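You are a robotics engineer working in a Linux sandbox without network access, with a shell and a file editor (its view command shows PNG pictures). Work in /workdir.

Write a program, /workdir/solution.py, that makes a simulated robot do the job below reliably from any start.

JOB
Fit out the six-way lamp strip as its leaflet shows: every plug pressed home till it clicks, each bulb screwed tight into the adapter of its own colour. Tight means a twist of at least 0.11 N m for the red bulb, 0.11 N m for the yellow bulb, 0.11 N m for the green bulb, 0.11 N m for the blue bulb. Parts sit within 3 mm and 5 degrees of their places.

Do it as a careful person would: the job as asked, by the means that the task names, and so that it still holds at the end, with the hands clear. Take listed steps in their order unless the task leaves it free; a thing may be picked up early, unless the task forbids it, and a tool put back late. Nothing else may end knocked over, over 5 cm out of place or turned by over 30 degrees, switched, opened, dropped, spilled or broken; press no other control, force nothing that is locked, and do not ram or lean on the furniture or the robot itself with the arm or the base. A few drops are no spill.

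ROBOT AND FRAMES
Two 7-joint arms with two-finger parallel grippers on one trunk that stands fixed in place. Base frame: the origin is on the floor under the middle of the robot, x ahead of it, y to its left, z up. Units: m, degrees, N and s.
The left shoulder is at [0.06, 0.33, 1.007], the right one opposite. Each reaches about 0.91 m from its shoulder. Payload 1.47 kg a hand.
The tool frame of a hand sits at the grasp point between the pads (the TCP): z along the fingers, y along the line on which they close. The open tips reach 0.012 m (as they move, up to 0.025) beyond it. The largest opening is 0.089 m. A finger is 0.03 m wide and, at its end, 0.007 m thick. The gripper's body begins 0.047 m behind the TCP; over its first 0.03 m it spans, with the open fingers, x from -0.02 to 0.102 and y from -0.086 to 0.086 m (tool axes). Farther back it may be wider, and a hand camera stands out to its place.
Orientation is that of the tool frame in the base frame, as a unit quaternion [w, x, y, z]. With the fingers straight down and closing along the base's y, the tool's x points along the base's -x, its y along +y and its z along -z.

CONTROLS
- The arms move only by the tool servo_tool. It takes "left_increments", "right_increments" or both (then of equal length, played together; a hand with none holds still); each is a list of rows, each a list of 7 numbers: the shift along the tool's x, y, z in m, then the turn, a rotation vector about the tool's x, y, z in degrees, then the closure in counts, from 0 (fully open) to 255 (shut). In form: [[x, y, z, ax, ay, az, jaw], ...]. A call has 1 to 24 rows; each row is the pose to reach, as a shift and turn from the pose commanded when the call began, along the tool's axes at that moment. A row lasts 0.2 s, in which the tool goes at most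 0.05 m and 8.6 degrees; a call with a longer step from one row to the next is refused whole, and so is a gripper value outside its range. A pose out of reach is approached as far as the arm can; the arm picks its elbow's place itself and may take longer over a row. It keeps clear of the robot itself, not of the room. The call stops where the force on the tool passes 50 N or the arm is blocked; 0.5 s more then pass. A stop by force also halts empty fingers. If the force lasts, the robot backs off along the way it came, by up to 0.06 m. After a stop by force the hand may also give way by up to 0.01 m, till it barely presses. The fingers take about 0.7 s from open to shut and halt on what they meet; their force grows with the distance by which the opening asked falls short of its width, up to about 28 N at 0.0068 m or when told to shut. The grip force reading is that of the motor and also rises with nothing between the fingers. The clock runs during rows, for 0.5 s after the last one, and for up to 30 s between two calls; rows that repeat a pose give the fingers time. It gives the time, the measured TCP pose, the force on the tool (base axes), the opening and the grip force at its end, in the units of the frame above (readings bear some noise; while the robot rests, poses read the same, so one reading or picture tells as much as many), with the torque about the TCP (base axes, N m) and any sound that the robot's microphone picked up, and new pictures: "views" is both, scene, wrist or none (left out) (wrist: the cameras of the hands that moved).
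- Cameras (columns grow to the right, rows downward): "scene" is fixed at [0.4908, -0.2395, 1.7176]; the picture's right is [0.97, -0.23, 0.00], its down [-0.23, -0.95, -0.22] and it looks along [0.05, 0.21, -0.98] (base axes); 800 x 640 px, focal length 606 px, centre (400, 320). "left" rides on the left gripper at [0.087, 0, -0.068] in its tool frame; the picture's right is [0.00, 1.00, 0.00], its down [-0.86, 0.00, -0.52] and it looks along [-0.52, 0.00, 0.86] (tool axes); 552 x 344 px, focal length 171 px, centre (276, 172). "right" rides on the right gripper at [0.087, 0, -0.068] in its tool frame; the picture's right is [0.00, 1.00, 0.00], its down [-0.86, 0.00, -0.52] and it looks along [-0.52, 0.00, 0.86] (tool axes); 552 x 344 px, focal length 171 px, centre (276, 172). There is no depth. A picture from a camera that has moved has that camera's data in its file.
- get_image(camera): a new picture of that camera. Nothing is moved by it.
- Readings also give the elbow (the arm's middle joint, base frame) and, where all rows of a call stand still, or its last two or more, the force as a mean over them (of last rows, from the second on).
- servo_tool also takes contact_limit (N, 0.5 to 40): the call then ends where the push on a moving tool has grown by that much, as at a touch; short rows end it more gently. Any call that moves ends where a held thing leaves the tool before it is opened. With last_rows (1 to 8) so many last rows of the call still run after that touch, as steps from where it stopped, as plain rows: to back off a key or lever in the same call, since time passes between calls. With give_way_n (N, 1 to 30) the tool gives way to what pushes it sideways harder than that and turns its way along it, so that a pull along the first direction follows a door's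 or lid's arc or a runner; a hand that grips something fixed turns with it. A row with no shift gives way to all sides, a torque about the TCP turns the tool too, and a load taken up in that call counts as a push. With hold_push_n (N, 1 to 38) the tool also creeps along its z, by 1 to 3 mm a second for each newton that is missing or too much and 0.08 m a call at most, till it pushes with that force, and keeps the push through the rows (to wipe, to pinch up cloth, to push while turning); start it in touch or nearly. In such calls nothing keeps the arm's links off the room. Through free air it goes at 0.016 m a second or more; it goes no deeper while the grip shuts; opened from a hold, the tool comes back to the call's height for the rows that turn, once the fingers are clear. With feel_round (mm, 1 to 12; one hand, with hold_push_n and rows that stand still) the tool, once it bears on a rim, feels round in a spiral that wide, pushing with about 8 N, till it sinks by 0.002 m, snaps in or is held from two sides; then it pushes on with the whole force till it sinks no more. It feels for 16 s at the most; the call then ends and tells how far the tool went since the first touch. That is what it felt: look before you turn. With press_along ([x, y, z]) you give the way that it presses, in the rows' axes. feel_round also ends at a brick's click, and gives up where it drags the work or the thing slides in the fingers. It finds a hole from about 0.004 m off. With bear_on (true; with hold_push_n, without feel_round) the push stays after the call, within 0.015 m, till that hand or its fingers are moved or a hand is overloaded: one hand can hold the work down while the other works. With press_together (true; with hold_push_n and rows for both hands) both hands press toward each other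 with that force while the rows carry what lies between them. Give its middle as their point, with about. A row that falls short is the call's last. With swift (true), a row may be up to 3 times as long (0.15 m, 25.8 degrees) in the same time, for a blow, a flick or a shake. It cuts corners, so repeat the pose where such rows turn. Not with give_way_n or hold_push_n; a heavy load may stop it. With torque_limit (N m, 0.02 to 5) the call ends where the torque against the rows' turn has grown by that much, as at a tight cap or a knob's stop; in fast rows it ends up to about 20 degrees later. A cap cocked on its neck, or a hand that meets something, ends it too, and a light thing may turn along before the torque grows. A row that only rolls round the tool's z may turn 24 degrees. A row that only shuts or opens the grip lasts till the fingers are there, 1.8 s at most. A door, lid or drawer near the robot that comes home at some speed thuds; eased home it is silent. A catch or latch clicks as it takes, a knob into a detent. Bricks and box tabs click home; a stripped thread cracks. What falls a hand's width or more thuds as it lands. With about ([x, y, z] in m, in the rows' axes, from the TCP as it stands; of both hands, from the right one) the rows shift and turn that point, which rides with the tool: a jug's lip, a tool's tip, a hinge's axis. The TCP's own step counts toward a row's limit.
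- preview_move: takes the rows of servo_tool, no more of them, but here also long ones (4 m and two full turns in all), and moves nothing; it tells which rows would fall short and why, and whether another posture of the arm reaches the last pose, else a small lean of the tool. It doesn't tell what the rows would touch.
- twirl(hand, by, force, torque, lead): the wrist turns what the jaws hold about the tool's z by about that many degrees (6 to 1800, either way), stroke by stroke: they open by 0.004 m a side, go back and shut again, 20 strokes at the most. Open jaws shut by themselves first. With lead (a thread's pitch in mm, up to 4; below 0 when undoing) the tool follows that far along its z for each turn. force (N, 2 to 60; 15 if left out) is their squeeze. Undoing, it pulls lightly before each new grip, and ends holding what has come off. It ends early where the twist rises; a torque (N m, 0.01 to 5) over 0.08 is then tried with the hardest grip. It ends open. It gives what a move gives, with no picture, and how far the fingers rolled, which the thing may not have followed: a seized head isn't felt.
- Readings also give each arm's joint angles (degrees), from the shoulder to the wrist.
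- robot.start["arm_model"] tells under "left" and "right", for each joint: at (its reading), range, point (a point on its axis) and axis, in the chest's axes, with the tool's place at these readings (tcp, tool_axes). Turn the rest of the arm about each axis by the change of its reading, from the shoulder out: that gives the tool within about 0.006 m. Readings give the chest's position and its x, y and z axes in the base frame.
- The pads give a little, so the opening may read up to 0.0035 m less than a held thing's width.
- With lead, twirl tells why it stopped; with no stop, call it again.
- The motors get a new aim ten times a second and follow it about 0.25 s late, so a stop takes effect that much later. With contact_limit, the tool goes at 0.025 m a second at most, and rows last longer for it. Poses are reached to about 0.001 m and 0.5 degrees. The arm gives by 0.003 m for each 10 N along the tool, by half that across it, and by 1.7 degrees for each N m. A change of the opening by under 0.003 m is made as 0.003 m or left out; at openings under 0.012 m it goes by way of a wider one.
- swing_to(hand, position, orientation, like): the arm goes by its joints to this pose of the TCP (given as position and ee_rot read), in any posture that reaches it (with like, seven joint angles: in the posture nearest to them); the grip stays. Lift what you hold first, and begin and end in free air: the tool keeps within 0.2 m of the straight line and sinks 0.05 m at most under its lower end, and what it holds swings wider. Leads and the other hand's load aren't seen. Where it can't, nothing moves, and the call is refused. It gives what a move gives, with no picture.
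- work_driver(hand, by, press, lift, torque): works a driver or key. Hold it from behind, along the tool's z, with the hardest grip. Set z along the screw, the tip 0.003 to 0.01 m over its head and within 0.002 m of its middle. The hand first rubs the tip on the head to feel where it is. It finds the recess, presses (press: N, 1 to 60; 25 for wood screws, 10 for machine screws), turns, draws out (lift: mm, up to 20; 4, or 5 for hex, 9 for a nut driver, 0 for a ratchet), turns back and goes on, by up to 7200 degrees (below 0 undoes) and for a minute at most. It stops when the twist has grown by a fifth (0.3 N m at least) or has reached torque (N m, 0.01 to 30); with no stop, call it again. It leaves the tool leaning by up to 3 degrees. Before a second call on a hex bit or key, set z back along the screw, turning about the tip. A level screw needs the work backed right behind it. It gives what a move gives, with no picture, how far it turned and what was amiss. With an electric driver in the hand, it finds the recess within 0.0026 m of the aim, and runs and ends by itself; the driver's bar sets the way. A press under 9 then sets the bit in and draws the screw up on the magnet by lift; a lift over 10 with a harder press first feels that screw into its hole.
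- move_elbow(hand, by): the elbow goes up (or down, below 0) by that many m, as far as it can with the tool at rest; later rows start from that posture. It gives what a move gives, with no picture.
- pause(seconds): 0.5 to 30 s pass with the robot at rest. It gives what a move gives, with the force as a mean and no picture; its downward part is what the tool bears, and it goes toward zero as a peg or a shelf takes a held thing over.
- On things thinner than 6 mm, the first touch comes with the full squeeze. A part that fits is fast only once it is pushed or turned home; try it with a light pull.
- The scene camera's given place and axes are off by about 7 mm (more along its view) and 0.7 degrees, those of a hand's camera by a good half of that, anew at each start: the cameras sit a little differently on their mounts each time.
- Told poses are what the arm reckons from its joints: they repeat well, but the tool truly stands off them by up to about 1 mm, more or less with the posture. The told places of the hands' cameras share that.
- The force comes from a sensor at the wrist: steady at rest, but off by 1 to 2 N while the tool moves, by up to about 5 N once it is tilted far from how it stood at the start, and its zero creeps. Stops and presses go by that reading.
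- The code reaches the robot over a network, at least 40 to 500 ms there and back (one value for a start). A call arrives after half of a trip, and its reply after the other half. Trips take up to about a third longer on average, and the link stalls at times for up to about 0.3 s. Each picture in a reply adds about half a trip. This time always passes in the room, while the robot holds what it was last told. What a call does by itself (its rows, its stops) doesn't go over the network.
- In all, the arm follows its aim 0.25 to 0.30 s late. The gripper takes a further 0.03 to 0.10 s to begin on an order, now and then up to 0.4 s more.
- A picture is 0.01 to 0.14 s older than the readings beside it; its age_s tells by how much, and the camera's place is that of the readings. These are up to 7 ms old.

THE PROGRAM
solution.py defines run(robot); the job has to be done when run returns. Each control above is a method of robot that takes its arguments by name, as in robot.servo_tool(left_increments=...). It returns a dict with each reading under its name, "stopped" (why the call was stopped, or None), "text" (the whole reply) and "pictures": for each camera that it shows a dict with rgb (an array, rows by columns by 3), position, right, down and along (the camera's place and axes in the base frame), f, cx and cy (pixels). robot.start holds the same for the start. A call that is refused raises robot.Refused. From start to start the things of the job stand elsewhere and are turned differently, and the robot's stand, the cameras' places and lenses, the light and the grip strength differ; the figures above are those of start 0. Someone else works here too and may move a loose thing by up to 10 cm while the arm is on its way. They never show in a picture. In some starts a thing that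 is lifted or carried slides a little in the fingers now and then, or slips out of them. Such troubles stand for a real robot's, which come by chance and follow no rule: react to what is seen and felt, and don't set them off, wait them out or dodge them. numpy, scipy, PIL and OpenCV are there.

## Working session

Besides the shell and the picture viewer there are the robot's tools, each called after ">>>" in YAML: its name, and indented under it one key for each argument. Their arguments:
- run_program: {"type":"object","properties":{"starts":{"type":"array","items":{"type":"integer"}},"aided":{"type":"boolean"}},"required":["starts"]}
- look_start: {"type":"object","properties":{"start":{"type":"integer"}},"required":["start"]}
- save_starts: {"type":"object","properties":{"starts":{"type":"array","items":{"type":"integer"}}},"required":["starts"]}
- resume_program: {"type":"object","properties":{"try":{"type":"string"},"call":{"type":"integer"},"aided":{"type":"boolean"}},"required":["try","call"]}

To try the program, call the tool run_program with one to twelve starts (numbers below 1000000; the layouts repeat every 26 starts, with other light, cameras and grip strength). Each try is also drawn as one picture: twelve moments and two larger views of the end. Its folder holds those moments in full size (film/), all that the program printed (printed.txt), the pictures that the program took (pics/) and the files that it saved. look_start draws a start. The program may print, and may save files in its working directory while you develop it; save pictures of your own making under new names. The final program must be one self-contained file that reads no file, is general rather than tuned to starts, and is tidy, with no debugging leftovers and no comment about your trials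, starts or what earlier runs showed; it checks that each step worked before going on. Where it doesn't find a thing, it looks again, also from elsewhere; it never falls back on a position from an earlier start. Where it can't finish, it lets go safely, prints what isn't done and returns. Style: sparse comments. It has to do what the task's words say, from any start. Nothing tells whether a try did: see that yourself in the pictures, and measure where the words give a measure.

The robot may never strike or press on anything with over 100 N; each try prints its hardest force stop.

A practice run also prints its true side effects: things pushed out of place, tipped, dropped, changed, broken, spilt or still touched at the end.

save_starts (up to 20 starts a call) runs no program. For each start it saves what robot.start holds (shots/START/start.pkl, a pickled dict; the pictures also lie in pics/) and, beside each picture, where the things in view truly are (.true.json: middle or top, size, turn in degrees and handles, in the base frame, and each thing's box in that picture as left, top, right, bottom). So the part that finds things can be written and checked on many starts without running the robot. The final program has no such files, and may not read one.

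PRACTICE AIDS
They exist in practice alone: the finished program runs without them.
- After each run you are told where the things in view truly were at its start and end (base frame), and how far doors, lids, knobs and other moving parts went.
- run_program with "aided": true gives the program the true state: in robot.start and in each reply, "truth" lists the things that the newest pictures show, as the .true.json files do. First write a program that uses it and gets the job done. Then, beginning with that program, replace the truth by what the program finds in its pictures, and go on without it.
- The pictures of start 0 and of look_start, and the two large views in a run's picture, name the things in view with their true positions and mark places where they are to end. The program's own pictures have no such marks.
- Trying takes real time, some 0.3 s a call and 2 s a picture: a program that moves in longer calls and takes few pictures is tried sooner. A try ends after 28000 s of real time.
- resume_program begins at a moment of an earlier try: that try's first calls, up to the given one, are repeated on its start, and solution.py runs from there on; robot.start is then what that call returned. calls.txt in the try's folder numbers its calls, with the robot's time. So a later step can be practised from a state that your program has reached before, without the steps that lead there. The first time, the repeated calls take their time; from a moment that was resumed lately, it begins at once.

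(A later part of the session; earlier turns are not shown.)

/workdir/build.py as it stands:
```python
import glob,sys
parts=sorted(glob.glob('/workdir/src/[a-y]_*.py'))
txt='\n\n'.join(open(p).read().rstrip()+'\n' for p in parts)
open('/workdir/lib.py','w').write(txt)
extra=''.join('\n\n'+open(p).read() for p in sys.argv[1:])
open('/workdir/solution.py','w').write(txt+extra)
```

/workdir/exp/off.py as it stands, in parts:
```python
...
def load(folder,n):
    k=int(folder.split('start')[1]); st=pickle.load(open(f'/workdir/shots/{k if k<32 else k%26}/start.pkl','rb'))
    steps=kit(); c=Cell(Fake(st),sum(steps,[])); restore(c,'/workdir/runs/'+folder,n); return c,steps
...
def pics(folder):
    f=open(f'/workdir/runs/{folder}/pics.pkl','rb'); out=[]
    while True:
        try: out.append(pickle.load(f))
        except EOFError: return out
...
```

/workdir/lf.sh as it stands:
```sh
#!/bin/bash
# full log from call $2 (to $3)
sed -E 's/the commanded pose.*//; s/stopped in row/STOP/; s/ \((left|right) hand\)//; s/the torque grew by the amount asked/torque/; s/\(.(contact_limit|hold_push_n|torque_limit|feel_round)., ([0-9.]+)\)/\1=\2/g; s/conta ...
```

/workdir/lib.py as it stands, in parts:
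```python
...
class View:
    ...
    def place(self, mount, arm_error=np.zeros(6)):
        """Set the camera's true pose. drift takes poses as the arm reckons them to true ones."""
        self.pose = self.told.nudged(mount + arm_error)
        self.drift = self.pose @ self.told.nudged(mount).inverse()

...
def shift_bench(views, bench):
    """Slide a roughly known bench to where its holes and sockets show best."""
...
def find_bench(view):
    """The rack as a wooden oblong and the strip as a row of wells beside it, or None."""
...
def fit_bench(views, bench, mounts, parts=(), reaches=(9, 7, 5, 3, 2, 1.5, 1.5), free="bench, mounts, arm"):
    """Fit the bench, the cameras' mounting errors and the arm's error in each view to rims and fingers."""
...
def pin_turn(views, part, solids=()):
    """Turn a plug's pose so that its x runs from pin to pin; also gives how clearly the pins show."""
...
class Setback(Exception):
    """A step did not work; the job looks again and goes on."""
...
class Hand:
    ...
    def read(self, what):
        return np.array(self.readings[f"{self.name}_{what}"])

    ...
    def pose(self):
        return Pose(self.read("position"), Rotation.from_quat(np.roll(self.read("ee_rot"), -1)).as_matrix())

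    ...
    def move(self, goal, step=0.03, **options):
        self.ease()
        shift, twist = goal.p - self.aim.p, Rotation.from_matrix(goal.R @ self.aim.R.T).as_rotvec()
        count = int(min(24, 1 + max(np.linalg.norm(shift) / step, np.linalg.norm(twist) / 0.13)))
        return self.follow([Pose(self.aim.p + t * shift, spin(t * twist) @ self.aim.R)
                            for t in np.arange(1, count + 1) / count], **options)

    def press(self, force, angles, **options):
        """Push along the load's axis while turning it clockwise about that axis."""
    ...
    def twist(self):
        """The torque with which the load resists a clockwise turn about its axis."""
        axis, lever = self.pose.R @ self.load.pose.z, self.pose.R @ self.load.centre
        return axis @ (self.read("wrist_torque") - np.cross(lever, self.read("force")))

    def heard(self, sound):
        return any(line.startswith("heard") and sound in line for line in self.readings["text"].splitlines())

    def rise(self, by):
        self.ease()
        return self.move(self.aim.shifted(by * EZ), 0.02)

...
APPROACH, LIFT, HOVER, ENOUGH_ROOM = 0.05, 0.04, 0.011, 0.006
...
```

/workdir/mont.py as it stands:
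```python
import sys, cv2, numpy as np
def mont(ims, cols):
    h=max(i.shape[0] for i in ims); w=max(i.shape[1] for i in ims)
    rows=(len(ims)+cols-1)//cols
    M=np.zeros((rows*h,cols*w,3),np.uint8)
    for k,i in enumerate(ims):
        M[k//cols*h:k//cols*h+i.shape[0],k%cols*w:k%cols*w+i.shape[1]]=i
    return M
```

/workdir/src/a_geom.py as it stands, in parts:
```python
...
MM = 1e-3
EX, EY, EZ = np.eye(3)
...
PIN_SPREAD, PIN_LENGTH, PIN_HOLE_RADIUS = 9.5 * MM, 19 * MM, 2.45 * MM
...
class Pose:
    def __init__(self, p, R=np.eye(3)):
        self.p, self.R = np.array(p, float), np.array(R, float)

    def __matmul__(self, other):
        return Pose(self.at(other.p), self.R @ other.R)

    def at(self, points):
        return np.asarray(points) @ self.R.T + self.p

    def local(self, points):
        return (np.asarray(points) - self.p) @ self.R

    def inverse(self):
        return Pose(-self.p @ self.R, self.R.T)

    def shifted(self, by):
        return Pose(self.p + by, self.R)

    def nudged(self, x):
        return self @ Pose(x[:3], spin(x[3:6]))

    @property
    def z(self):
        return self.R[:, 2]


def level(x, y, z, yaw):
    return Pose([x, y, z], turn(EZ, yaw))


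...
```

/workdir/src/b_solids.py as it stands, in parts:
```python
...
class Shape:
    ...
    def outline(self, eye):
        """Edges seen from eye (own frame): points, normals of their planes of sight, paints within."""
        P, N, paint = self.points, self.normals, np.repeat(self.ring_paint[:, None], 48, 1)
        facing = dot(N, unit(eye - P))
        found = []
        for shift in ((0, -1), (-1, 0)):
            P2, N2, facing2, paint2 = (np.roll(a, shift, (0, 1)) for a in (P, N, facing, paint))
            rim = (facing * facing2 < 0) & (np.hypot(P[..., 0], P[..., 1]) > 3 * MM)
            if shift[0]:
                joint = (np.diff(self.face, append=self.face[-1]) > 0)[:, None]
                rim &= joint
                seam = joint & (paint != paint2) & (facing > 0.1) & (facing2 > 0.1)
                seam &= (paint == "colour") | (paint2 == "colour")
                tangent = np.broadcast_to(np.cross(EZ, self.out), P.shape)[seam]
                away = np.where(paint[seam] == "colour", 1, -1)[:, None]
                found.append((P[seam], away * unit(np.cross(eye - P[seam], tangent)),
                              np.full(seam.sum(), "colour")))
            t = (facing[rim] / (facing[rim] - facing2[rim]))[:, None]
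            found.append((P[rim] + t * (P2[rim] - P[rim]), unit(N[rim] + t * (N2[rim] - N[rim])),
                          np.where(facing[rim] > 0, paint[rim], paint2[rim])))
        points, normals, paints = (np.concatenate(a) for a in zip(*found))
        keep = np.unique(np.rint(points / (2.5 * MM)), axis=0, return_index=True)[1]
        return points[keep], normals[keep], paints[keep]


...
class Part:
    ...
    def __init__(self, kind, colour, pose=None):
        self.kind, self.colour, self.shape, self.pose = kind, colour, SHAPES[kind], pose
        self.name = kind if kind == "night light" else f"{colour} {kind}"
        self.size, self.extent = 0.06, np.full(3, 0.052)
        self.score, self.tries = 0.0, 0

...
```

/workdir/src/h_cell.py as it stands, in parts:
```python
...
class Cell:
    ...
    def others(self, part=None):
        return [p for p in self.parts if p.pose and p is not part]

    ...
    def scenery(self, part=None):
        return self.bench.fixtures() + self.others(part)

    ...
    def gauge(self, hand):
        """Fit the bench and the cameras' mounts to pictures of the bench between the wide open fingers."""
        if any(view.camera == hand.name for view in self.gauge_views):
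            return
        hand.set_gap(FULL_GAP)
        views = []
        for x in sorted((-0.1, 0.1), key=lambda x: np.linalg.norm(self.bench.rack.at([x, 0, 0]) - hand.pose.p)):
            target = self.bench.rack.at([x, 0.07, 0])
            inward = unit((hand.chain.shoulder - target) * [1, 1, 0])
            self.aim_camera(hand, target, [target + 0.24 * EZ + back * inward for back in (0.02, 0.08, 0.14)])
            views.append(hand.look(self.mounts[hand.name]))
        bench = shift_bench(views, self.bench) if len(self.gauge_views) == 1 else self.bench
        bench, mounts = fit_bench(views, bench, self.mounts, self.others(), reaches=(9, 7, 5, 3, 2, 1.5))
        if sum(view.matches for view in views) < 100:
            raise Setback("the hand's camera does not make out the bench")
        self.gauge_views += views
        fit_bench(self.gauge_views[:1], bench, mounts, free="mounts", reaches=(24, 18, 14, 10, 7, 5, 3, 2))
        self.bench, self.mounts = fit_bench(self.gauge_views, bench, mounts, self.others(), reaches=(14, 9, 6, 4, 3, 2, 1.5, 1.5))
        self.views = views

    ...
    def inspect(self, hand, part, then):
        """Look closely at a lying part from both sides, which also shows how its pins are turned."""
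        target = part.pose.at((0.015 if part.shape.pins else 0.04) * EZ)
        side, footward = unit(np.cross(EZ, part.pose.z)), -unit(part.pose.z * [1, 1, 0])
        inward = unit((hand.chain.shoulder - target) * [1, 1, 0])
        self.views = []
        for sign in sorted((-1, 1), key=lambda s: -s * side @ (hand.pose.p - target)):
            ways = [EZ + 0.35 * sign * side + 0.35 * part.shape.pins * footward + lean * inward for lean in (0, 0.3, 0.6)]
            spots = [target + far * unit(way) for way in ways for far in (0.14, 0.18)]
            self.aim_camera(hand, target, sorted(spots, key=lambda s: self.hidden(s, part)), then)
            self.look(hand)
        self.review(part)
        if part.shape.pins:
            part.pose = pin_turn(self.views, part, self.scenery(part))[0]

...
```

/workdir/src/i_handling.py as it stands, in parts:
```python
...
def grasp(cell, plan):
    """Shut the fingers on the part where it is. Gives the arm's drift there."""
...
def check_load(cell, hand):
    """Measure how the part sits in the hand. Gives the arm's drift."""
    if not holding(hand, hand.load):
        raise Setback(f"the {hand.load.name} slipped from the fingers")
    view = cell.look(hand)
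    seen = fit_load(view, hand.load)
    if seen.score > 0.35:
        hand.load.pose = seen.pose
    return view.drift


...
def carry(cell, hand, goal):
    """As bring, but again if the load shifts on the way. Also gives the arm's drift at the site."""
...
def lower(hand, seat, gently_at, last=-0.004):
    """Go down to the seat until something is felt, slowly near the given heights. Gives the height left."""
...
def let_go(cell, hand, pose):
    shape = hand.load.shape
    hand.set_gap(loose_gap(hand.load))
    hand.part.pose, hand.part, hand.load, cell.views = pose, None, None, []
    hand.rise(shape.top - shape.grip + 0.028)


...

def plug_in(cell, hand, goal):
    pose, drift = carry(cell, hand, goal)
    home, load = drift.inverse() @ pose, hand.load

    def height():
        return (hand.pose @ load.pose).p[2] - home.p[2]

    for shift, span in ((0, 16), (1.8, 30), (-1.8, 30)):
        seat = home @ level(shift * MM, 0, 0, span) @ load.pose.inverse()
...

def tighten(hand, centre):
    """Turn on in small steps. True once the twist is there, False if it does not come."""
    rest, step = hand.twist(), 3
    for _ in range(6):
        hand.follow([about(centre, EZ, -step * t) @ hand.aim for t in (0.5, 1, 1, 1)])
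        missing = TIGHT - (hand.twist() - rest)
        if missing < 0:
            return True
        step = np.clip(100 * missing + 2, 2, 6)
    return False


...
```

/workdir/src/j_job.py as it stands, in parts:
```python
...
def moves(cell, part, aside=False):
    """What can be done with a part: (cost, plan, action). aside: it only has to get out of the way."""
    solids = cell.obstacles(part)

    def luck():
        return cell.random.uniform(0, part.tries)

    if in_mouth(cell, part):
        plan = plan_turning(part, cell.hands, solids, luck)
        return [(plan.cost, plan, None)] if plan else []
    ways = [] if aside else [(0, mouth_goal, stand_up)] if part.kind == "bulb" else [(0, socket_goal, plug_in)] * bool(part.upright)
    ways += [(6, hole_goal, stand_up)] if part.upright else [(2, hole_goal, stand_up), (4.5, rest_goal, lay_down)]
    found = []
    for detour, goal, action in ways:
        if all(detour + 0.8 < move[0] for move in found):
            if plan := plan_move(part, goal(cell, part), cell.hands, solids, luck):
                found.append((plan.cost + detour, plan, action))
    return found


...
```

```bash
cd /workdir; ./lf.sh 024_start2 44 66 | grep -E "plan|night|look|SETB" | cut -c1-150; PYTHONPATH=$PYTHONPATH:exp python3 - <<'E'
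from off import *
print([(r['n'],r['cam']) for r in pics('024_start2')][:24])
E
```

```text
53 120 found night light [447.9 -94.1 776.8] tilt 90 ERR [30.9 -0.1 22.8] tilt 90 yaw -166.0 pins -167/0
56 128 look 197 drift [0.1 0.1 0. ]
56 128 plan stand_up 0 night light left cost 1.30 slant 74 roll 0 open 59 1.3s
58 132 look 73 drift [-0. -0.2 -0.1]
60 136 look 56 drift [ 0.1 0.4 -0. ]
60 136 SETBACK the night light is not where it was
63 142 found night light [445.6 -86.7 751.9] tilt 90 ERR [28.6 7.3 -2.1] tilt 90 yaw -166.0 pins -167/-0
66 150 look 195 drift [0.1 0.3 0. ]
66 150 plan lay_down 0 night light left cost 2.75 slant -90 roll -20 open 59 2.0s
[(6, 'scene'), (13, 'left'), (15, 'left'), (18, 'left'), (22, 'left'), (26, 'left'), (35, 'left'), (39, 'left'), (42, 'left'), (53, 'scene'), (56, 'left'), (58, 'left'), (60, 'left'), (63, 'scene'), (66, 'left'), (68, 'left'), (70, 'left'), (73, 'scene'), (76, 'left'), (78, 'left'), (80, 'left'), (83, 'scene'), (86, 'left'), (88, 'left')]
```

```bash
cd /workdir && ./lf.sh 024_start2 0 53 | grep -E "plan|found|SETB|heard|gauge" | cut -c1-130; PYTHONPATH=$PYTHONPATH:exp python3 exp/pv.py 024_start2:53,63,58,60
```

```text
11 20 gauge left [469.6 3.6 753.8] -45.08 [ -0.2 180. 25. ] [ 4.7 4.1 -8. 6.4 -0.1 0.4] [29,255,258] 0.8s
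11 20 found night light [422.4 197.3 751.9] tilt 73 ERR [-0.6 0.3 -0.1] tilt 73 yaw -43.0 pins 133/-2
11 20 found night light MISSING
11 20 found red adapter [279.8 73.3 773.5] tilt 90 ERR [41.8 -6.7 23.5] tilt 90 yaw -89.0 pins 179/0
11 20 found yellow adapter [ 694.3 -160.1 749.5] tilt 90 ERR [ 0.3 -2.1 -0.5] tilt 90 yaw -95.0 pins 177/-0
11 20 found green adapter [634.9 -13.8 751.6] tilt 76 ERR [-1.1 -0.8 -0.4] tilt 76 yaw 135.0 pins 152/0
11 20 found blue adapter MISSING
11 20 found red bulb MISSING
11 20 found yellow bulb [497. 109.7 749.2] tilt 78 ERR [-1. -0.3 0.2] tilt 78 yaw -49.0 pins -138/0
11 20 found green bulb MISSING
11 20 found blue bulb [593.7 32.6 748.8] tilt 78 ERR [-0.3 -0.4 -0.2] tilt 79 yaw 58.0 pins -105/0
11 20 plan stand_up 0 night light left cost 0.95 slant 58 roll 0 open 59 1.0s
29 74 plan plug_in 30 night light left cost 1.06 slant 0 roll 0 open 59 2.1s
47 108.8 l servo 8 push=34 [666.7 62.7 806.2] g 46.0 F [-3.7,2.7,31.3] T [0.11,0.01,-0.15] heard: snap
53 120 found night light [447.9 -94.1 776.8] tilt 90 ERR [30.9 -0.1 22.8] tilt 90 yaw -166.0 pins -167/0
53 120 found red adapter [279.9 72.5 773.9] tilt 90 ERR [41.9 -7.5 23.9] tilt 90 yaw -89.0 pins 179/0
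53 120 found yellow adapter [ 718.3 -155.2 749.1] tilt 90 ERR [24.3 2.8 -0.9] tilt 90 yaw -95.0 pins 176/-0
53 120 found green adapter MISSING
53 120 found blue adapter [ 498.4 -138.1 748.4] tilt 90 ERR [27.4 8.9 -1.6] tilt 90 yaw 99.0 pins 7/0
53 120 found red bulb [ 623.7 -214.9 747.2] tilt 78 ERR [23.7 7.1 -1.8] tilt 78 yaw -139.0 pins 130/0
53 120 found yellow bulb [529. 113.1 747.1] tilt 78 ERR [31. 3.1 -1.9] tilt 78 yaw -49.0 pins -140/0
53 120 found green bulb [414.1 29.9 772.5] tilt 78 ERR [33.1 -6.1 0.5] tilt 0 yaw -45.0 pins -168/0
53 120 found blue bulb [622.8 36.7 747. ] tilt 78 ERR [28.8 3.7 -2. ] tilt 79 yaw 58.0 pins -106/0
```

View /workdir/tmp/a.png

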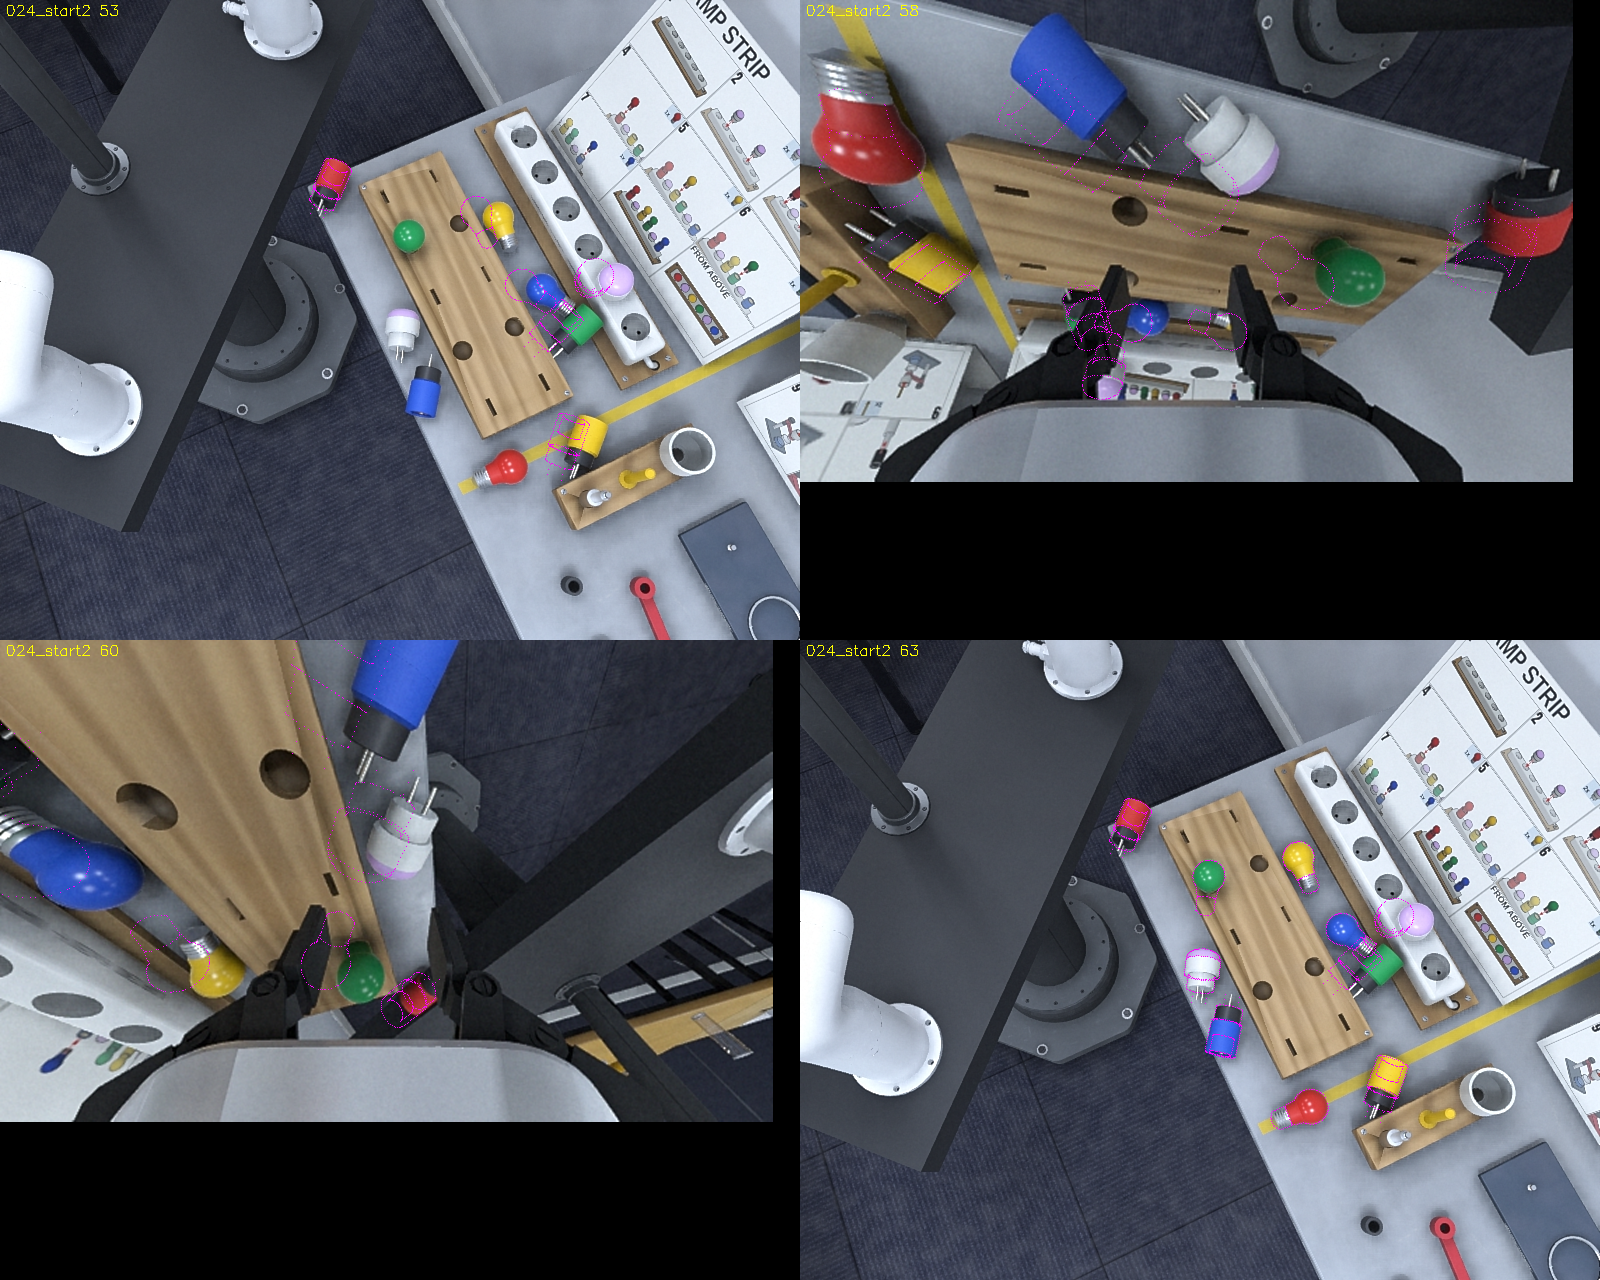

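```bash
cd /workdir && cat > sub.py <<'E'
def sub(p,a,b,n=1):
    p='/workdir/'+p; s=open(p).read(); assert s.count(a)>=1,(p,a); open(p,'w').write(s.replace(a,b) if n==0 else s.replace(a,b,n))
def cut(p,a,b,new):
    p='/workdir/'+p; s=open(p).read(); i=s.index(a); j=s.index(b,i+1) if b else len(s); open(p,'w').write(s[:i]+new+s[j:])
E
python3 - <<'E'
from sub import *
cut('src/h_cell.py','        bench = shift_bench(views, self.bench) if','        self.views = views','''        first = len(self.gauge_views) == 1
        bench = shift_bench(views, self.bench) if first else self.bench
        bench, mounts = fit_bench(views, bench, self.mounts, self.others(), reaches=(9, 7, 5, 3, 2, 1.5))
        if sum(view.matches for view in views) < 100:
            raise Setback("the hand's camera does not make out the bench")
        if first:
            told = self.gauge_views[0].told
            mounts["scene"] = (told.inverse() @ bench.strip @ self.bench.strip.inverse() @ told).as_nudge()
        self.gauge_views += views
        self.bench, self.mounts = fit_bench(self.gauge_views, bench, mounts, self.others(), reaches=(6, 4, 3, 2, 1.5, 1.5))
''')
sub('src/a_geom.py','''    @property
    def z(self)''','''    def as_nudge(self):
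        return np.r_[self.p, Rotation.from_matrix(self.R).as_rotvec()]

    @property
    def z(self)''')
sub('src/i_handling.py','''    if seen.score > 0.35:
        hand.load.pose = seen.pose
''','''    # Seen from its top, a plug's depth and lean show less exactly than they are known from the grasp.
    slack = 0.004 if seen.shape.pins and hand.load.pose.z[2] < -0.75 else 0
    if seen.score > 0.35 and np.linalg.norm(seen.tip - hand.load.tip) > slack:
        hand.load.pose = seen.pose
''')
sub('src/b_solids.py','''    @property
    def upright''','''    @property
    def tip(self):
        return self.pose.at(self.shape.foot * EZ)

    @property
    def upright''')
sub('src/b_solids.py','self.score, self.tries = 0.0, 0','self.score, self.tries, self.pins_known = 0.0, 0, True')
cut('src/i_handling.py','def plug_in(','def tighten','''def find_holes(hand, home):
    """Twist the plug on the socket's floor, at one spot after another, until its pins drop in."""
    def height():
        return (hand.pose @ hand.load.pose).p[2] - home.p[2]

    for x, y in ((0, 0), (0, -3), (0, 3), (3, 0), (-3, 0)):
        seat = home @ level(x * MM, y * MM, 0, 20) @ hand.load.pose.inverse()
        hand.move(seat.shifted((PIN_LENGTH + 0.005) * EZ))
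        floor = lower(hand, seat, [PIN_LENGTH, PIN_LENGTH - 0.004], PIN_LENGTH - 0.008)
        if not hand.press(5, np.linspace(0, 40, 21), torque_limit=0.06, give_way_n=2):
            hand.press(9, [-2, -4, -6, -6, -6, -6], torque_limit=0.1, give_way_n=2)
            if height() < floor - 0.0035 or height() < PIN_LENGTH - 0.0045:
                return True
        hand.rise(PIN_LENGTH + 0.005 - height())
    return False


def plug_in(cell, hand, goal):
    part, (pose, drift) = hand.part, carry(cell, hand, goal)
    if not find_holes(hand, drift.inverse() @ pose):
        part.pins_known = False
        raise Setback(f"the pins of the {part.name} do not find their holes")
    for force in (26, 32, 38):
        hand.press(force, np.clip(-15 * hand.twist(), -5, 5) * np.minimum(np.arange(1, 9) / 2, 1), give_way_n=3)
        if hand.heard("snap"):
            let_go(cell, hand, pose)
            return cell.fitted.append(part)
    hand.rise(goal.depth + HOVER)
    raise Setback(f"the {part.name} did not click")


''')
sub('src/h_cell.py',"            part.pose = pin_turn(self.views, part, self.scenery(part))[0]","            part.pose, part.pins_known = pin_turn(self.views, part, self.scenery(part))[0], True")
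cut('src/j_job.py','    ways = [] if aside','    found = []\n    for detour','''    hole, rest = (hole_goal, stand_up), (rest_goal, lay_down)
    ways = [(6, *hole), (7, *rest)] if part.upright else [(2, *hole), (4.5, *rest)]
    if part.kind == "bulb" and not aside:
        ways.append((0, mouth_goal, stand_up))
    elif part.upright and not aside:
        ways += [(0, socket_goal, plug_in)] if part.pins_known else [(1, *rest), (5, socket_goal, plug_in)]
''')
sub('src/j_job.py','for detour, goal, action in ways:','for detour, goal, action in sorted(ways, key=lambda way: way[0]):')
E
python3 build.py exp/dev.py; cat exp/t18.py | head -40
```

```text
from off import *
data=[]
for f in ('014_start0','015_start0','015_start1','015_start3','015_start5'):
  for r in pics(f):
    if not r['state']['bench'] or r['cam']=='scene': continue
    v,S,parts,L=rec(r)
    ps=[q for q in parts if q.kind=='night light' and np.linalg.norm(q.centre-v.pose.p)<.17 and S['bench'].rack.local(q.centre)[1]<.15 and in_sight(v,q,[])>.9]
    if L and L.kind=='night light': ps.append(L.moved(v.drift@v.tool@L.pose))
    for p in ps:
        t=min([t for t in r['truth'] if 'night' in t['name']],key=lambda t:np.linalg.norm(p.centre-t['centre']))
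        z=unit(p.pose.z*[1,1,0])*np.sin(np.radians(t['tilt']))+EZ*np.cos(np.radians(t['tilt']))
        if t['tilt']<2 or t['tilt']>80: data.append((v,along(t['centre']-.0175*z,z)))
print(len(data))
def make(x):
    h1,r1,h2,h3,h4,r4,e,r0,R=x
    dome=[(h4+(54-h4)*np.sin(a)**e,r4*np.cos(a)**e if a<1.57 else 0,'colour') for a in np.radians(np.linspace(0,90,8))]
    return Shape([(0,0,'pale'),(0,r0,'pale'),(h1,r0,'pale'),(h1,r1,'pale'),(h2,R,'pale')]+[(h3,R,'pale')]*int(h3<h4)+dome,(20,40),(31,36),23.5,True)
def cost(x,verbose=False):
    SHAPES['night light']=make(x); e=[]
    for v,pose in data:
        p=fit_part([v],Part('night light','lilac',pose),[.004,.004,.004,.08,.08,.08],reaches=(4,3,2,1.5,1.5))
        d=p.pose.at([0,0,.0175])-pose.at([0,0,.0175]); e.append([np.linalg.norm(d)*1e3,angle_between(p.pose.z,pose.z),p.score])
    e=np.array(e); return (np.minimum(e[:,0],5)+.4*np.minimum(e[:,1],10)-4*e[:,2]).mean(),e.mean(0).round(2).tolist()
x=np.array([20,23.4,20.1,99,40,23.5,1,18,23.5]); print(cost(x)); print(cost([19.5,22.5,21,37,40.7,22.6,1,17.8,23.5]))
x=np.array([19.5,22,21,99,40,23.5,1.1,18,23.5]); best=cost(x); print(best)
for step in (1,.5):
    for rep in range(2):
      for i in (0,1,2,4,5,6,7):
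        for s in (-1,1):
            y=x.copy(); y[i]+=s*step*(.15 if i==6 else .5 if i in(5,7) else 1); y[8]=y[5]
            if y[2]<=y[0] or y[1]>y[8]: continue
            c=cost(y)
            if c[0]<best[0]: best,x=c,y; break
    print(step,best,x.round(2).tolist())
```

```bash
cd /workdir && cat > exp/t20.py <<'E'
from off import *
import glob
for f in sys.argv[1:]:
    n=min(int(x.split('cp')[1][:-4]) for x in glob.glob(f'/workdir/runs/{f}/cp*.pkl'))
    c,steps=load(f,n); scene,*views=c.gauge_views; scene.place(np.zeros(6)); b0=find_bench(scene)
    for v in views: v.place(np.zeros(6))
    m={k:np.zeros(6) for k in c.mounts}
    b,m=fit_bench(views,shift_bench(views,b0),m,[],reaches=(9,7,5,3,2,1.5))
    m['scene']=(scene.told.inverse()@b.strip@b0.strip.inverse()@scene.told).as_nudge()
    b,m=fit_bench(c.gauge_views,b,m,[],reaches=(6,4,3,2,1.5,1.5))
    print(f,[v.matches for v in c.gauge_views],b.rack.p*1e3,m['scene']*1e3,c.mounts['scene']*1e3)
E
PYTHONPATH=$PYTHONPATH:exp python3 exp/t20.py 024_start1 024_start2 024_start3 024_start5 020_start0 013_start6; cat exp/e7.py; python3 build.py exp/dev.py exp/e7.py
```

```text
024_start1 [315, 251, 174] [ 385.4 -329.6  753.5] [  1.8   1.3   3.1  -4.1  -4.2 -11.7] [  1.8   1.3   3.1  -4.1  -4.2 -11.7]
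024_start2 [306, 255, 259] [469.6   3.8 753.8] [ -4.5   1.2   4.1   3.8 -19.1  -4.9] [ 2.6 -1.5 22.6 -2.8  4.9  5.2]
024_start3 [300, 230, 218] [ 541.4 -138.6  754.3] [  4.3   2.3   1.   -4.8  14.6 -10.6] [  4.3   2.3   1.   -4.8  14.6 -10.6]
024_start5 [320, 197, 235] [ 541.4 -138.2  753.8] [ -2.6  -0.4  -4.7  -3.8  -6.7 -10.6] [ -2.6  -0.4  -4.7  -3.8  -6.7 -10.6]
020_start0 [320, 248, 247] [470.2   2.8 754.1] [ 1.4 -1.8  9.2  0.4  4.5 -7.5] [ 1.4 -1.8  9.2  0.4  4.5 -7.5]
013_start6 [304, 174, 265] [469.7 -67.3 753.7] [ 0.6 -1.6  3.   1.8 10.1  8.4] [ 0.6 -1.6  3.   1.8 10.1  8.4]
def FROM_START(r):
    steps=kit(); cell=Cell(r,sum(steps,[])); cell.set_up(); checkpoint(cell)
```

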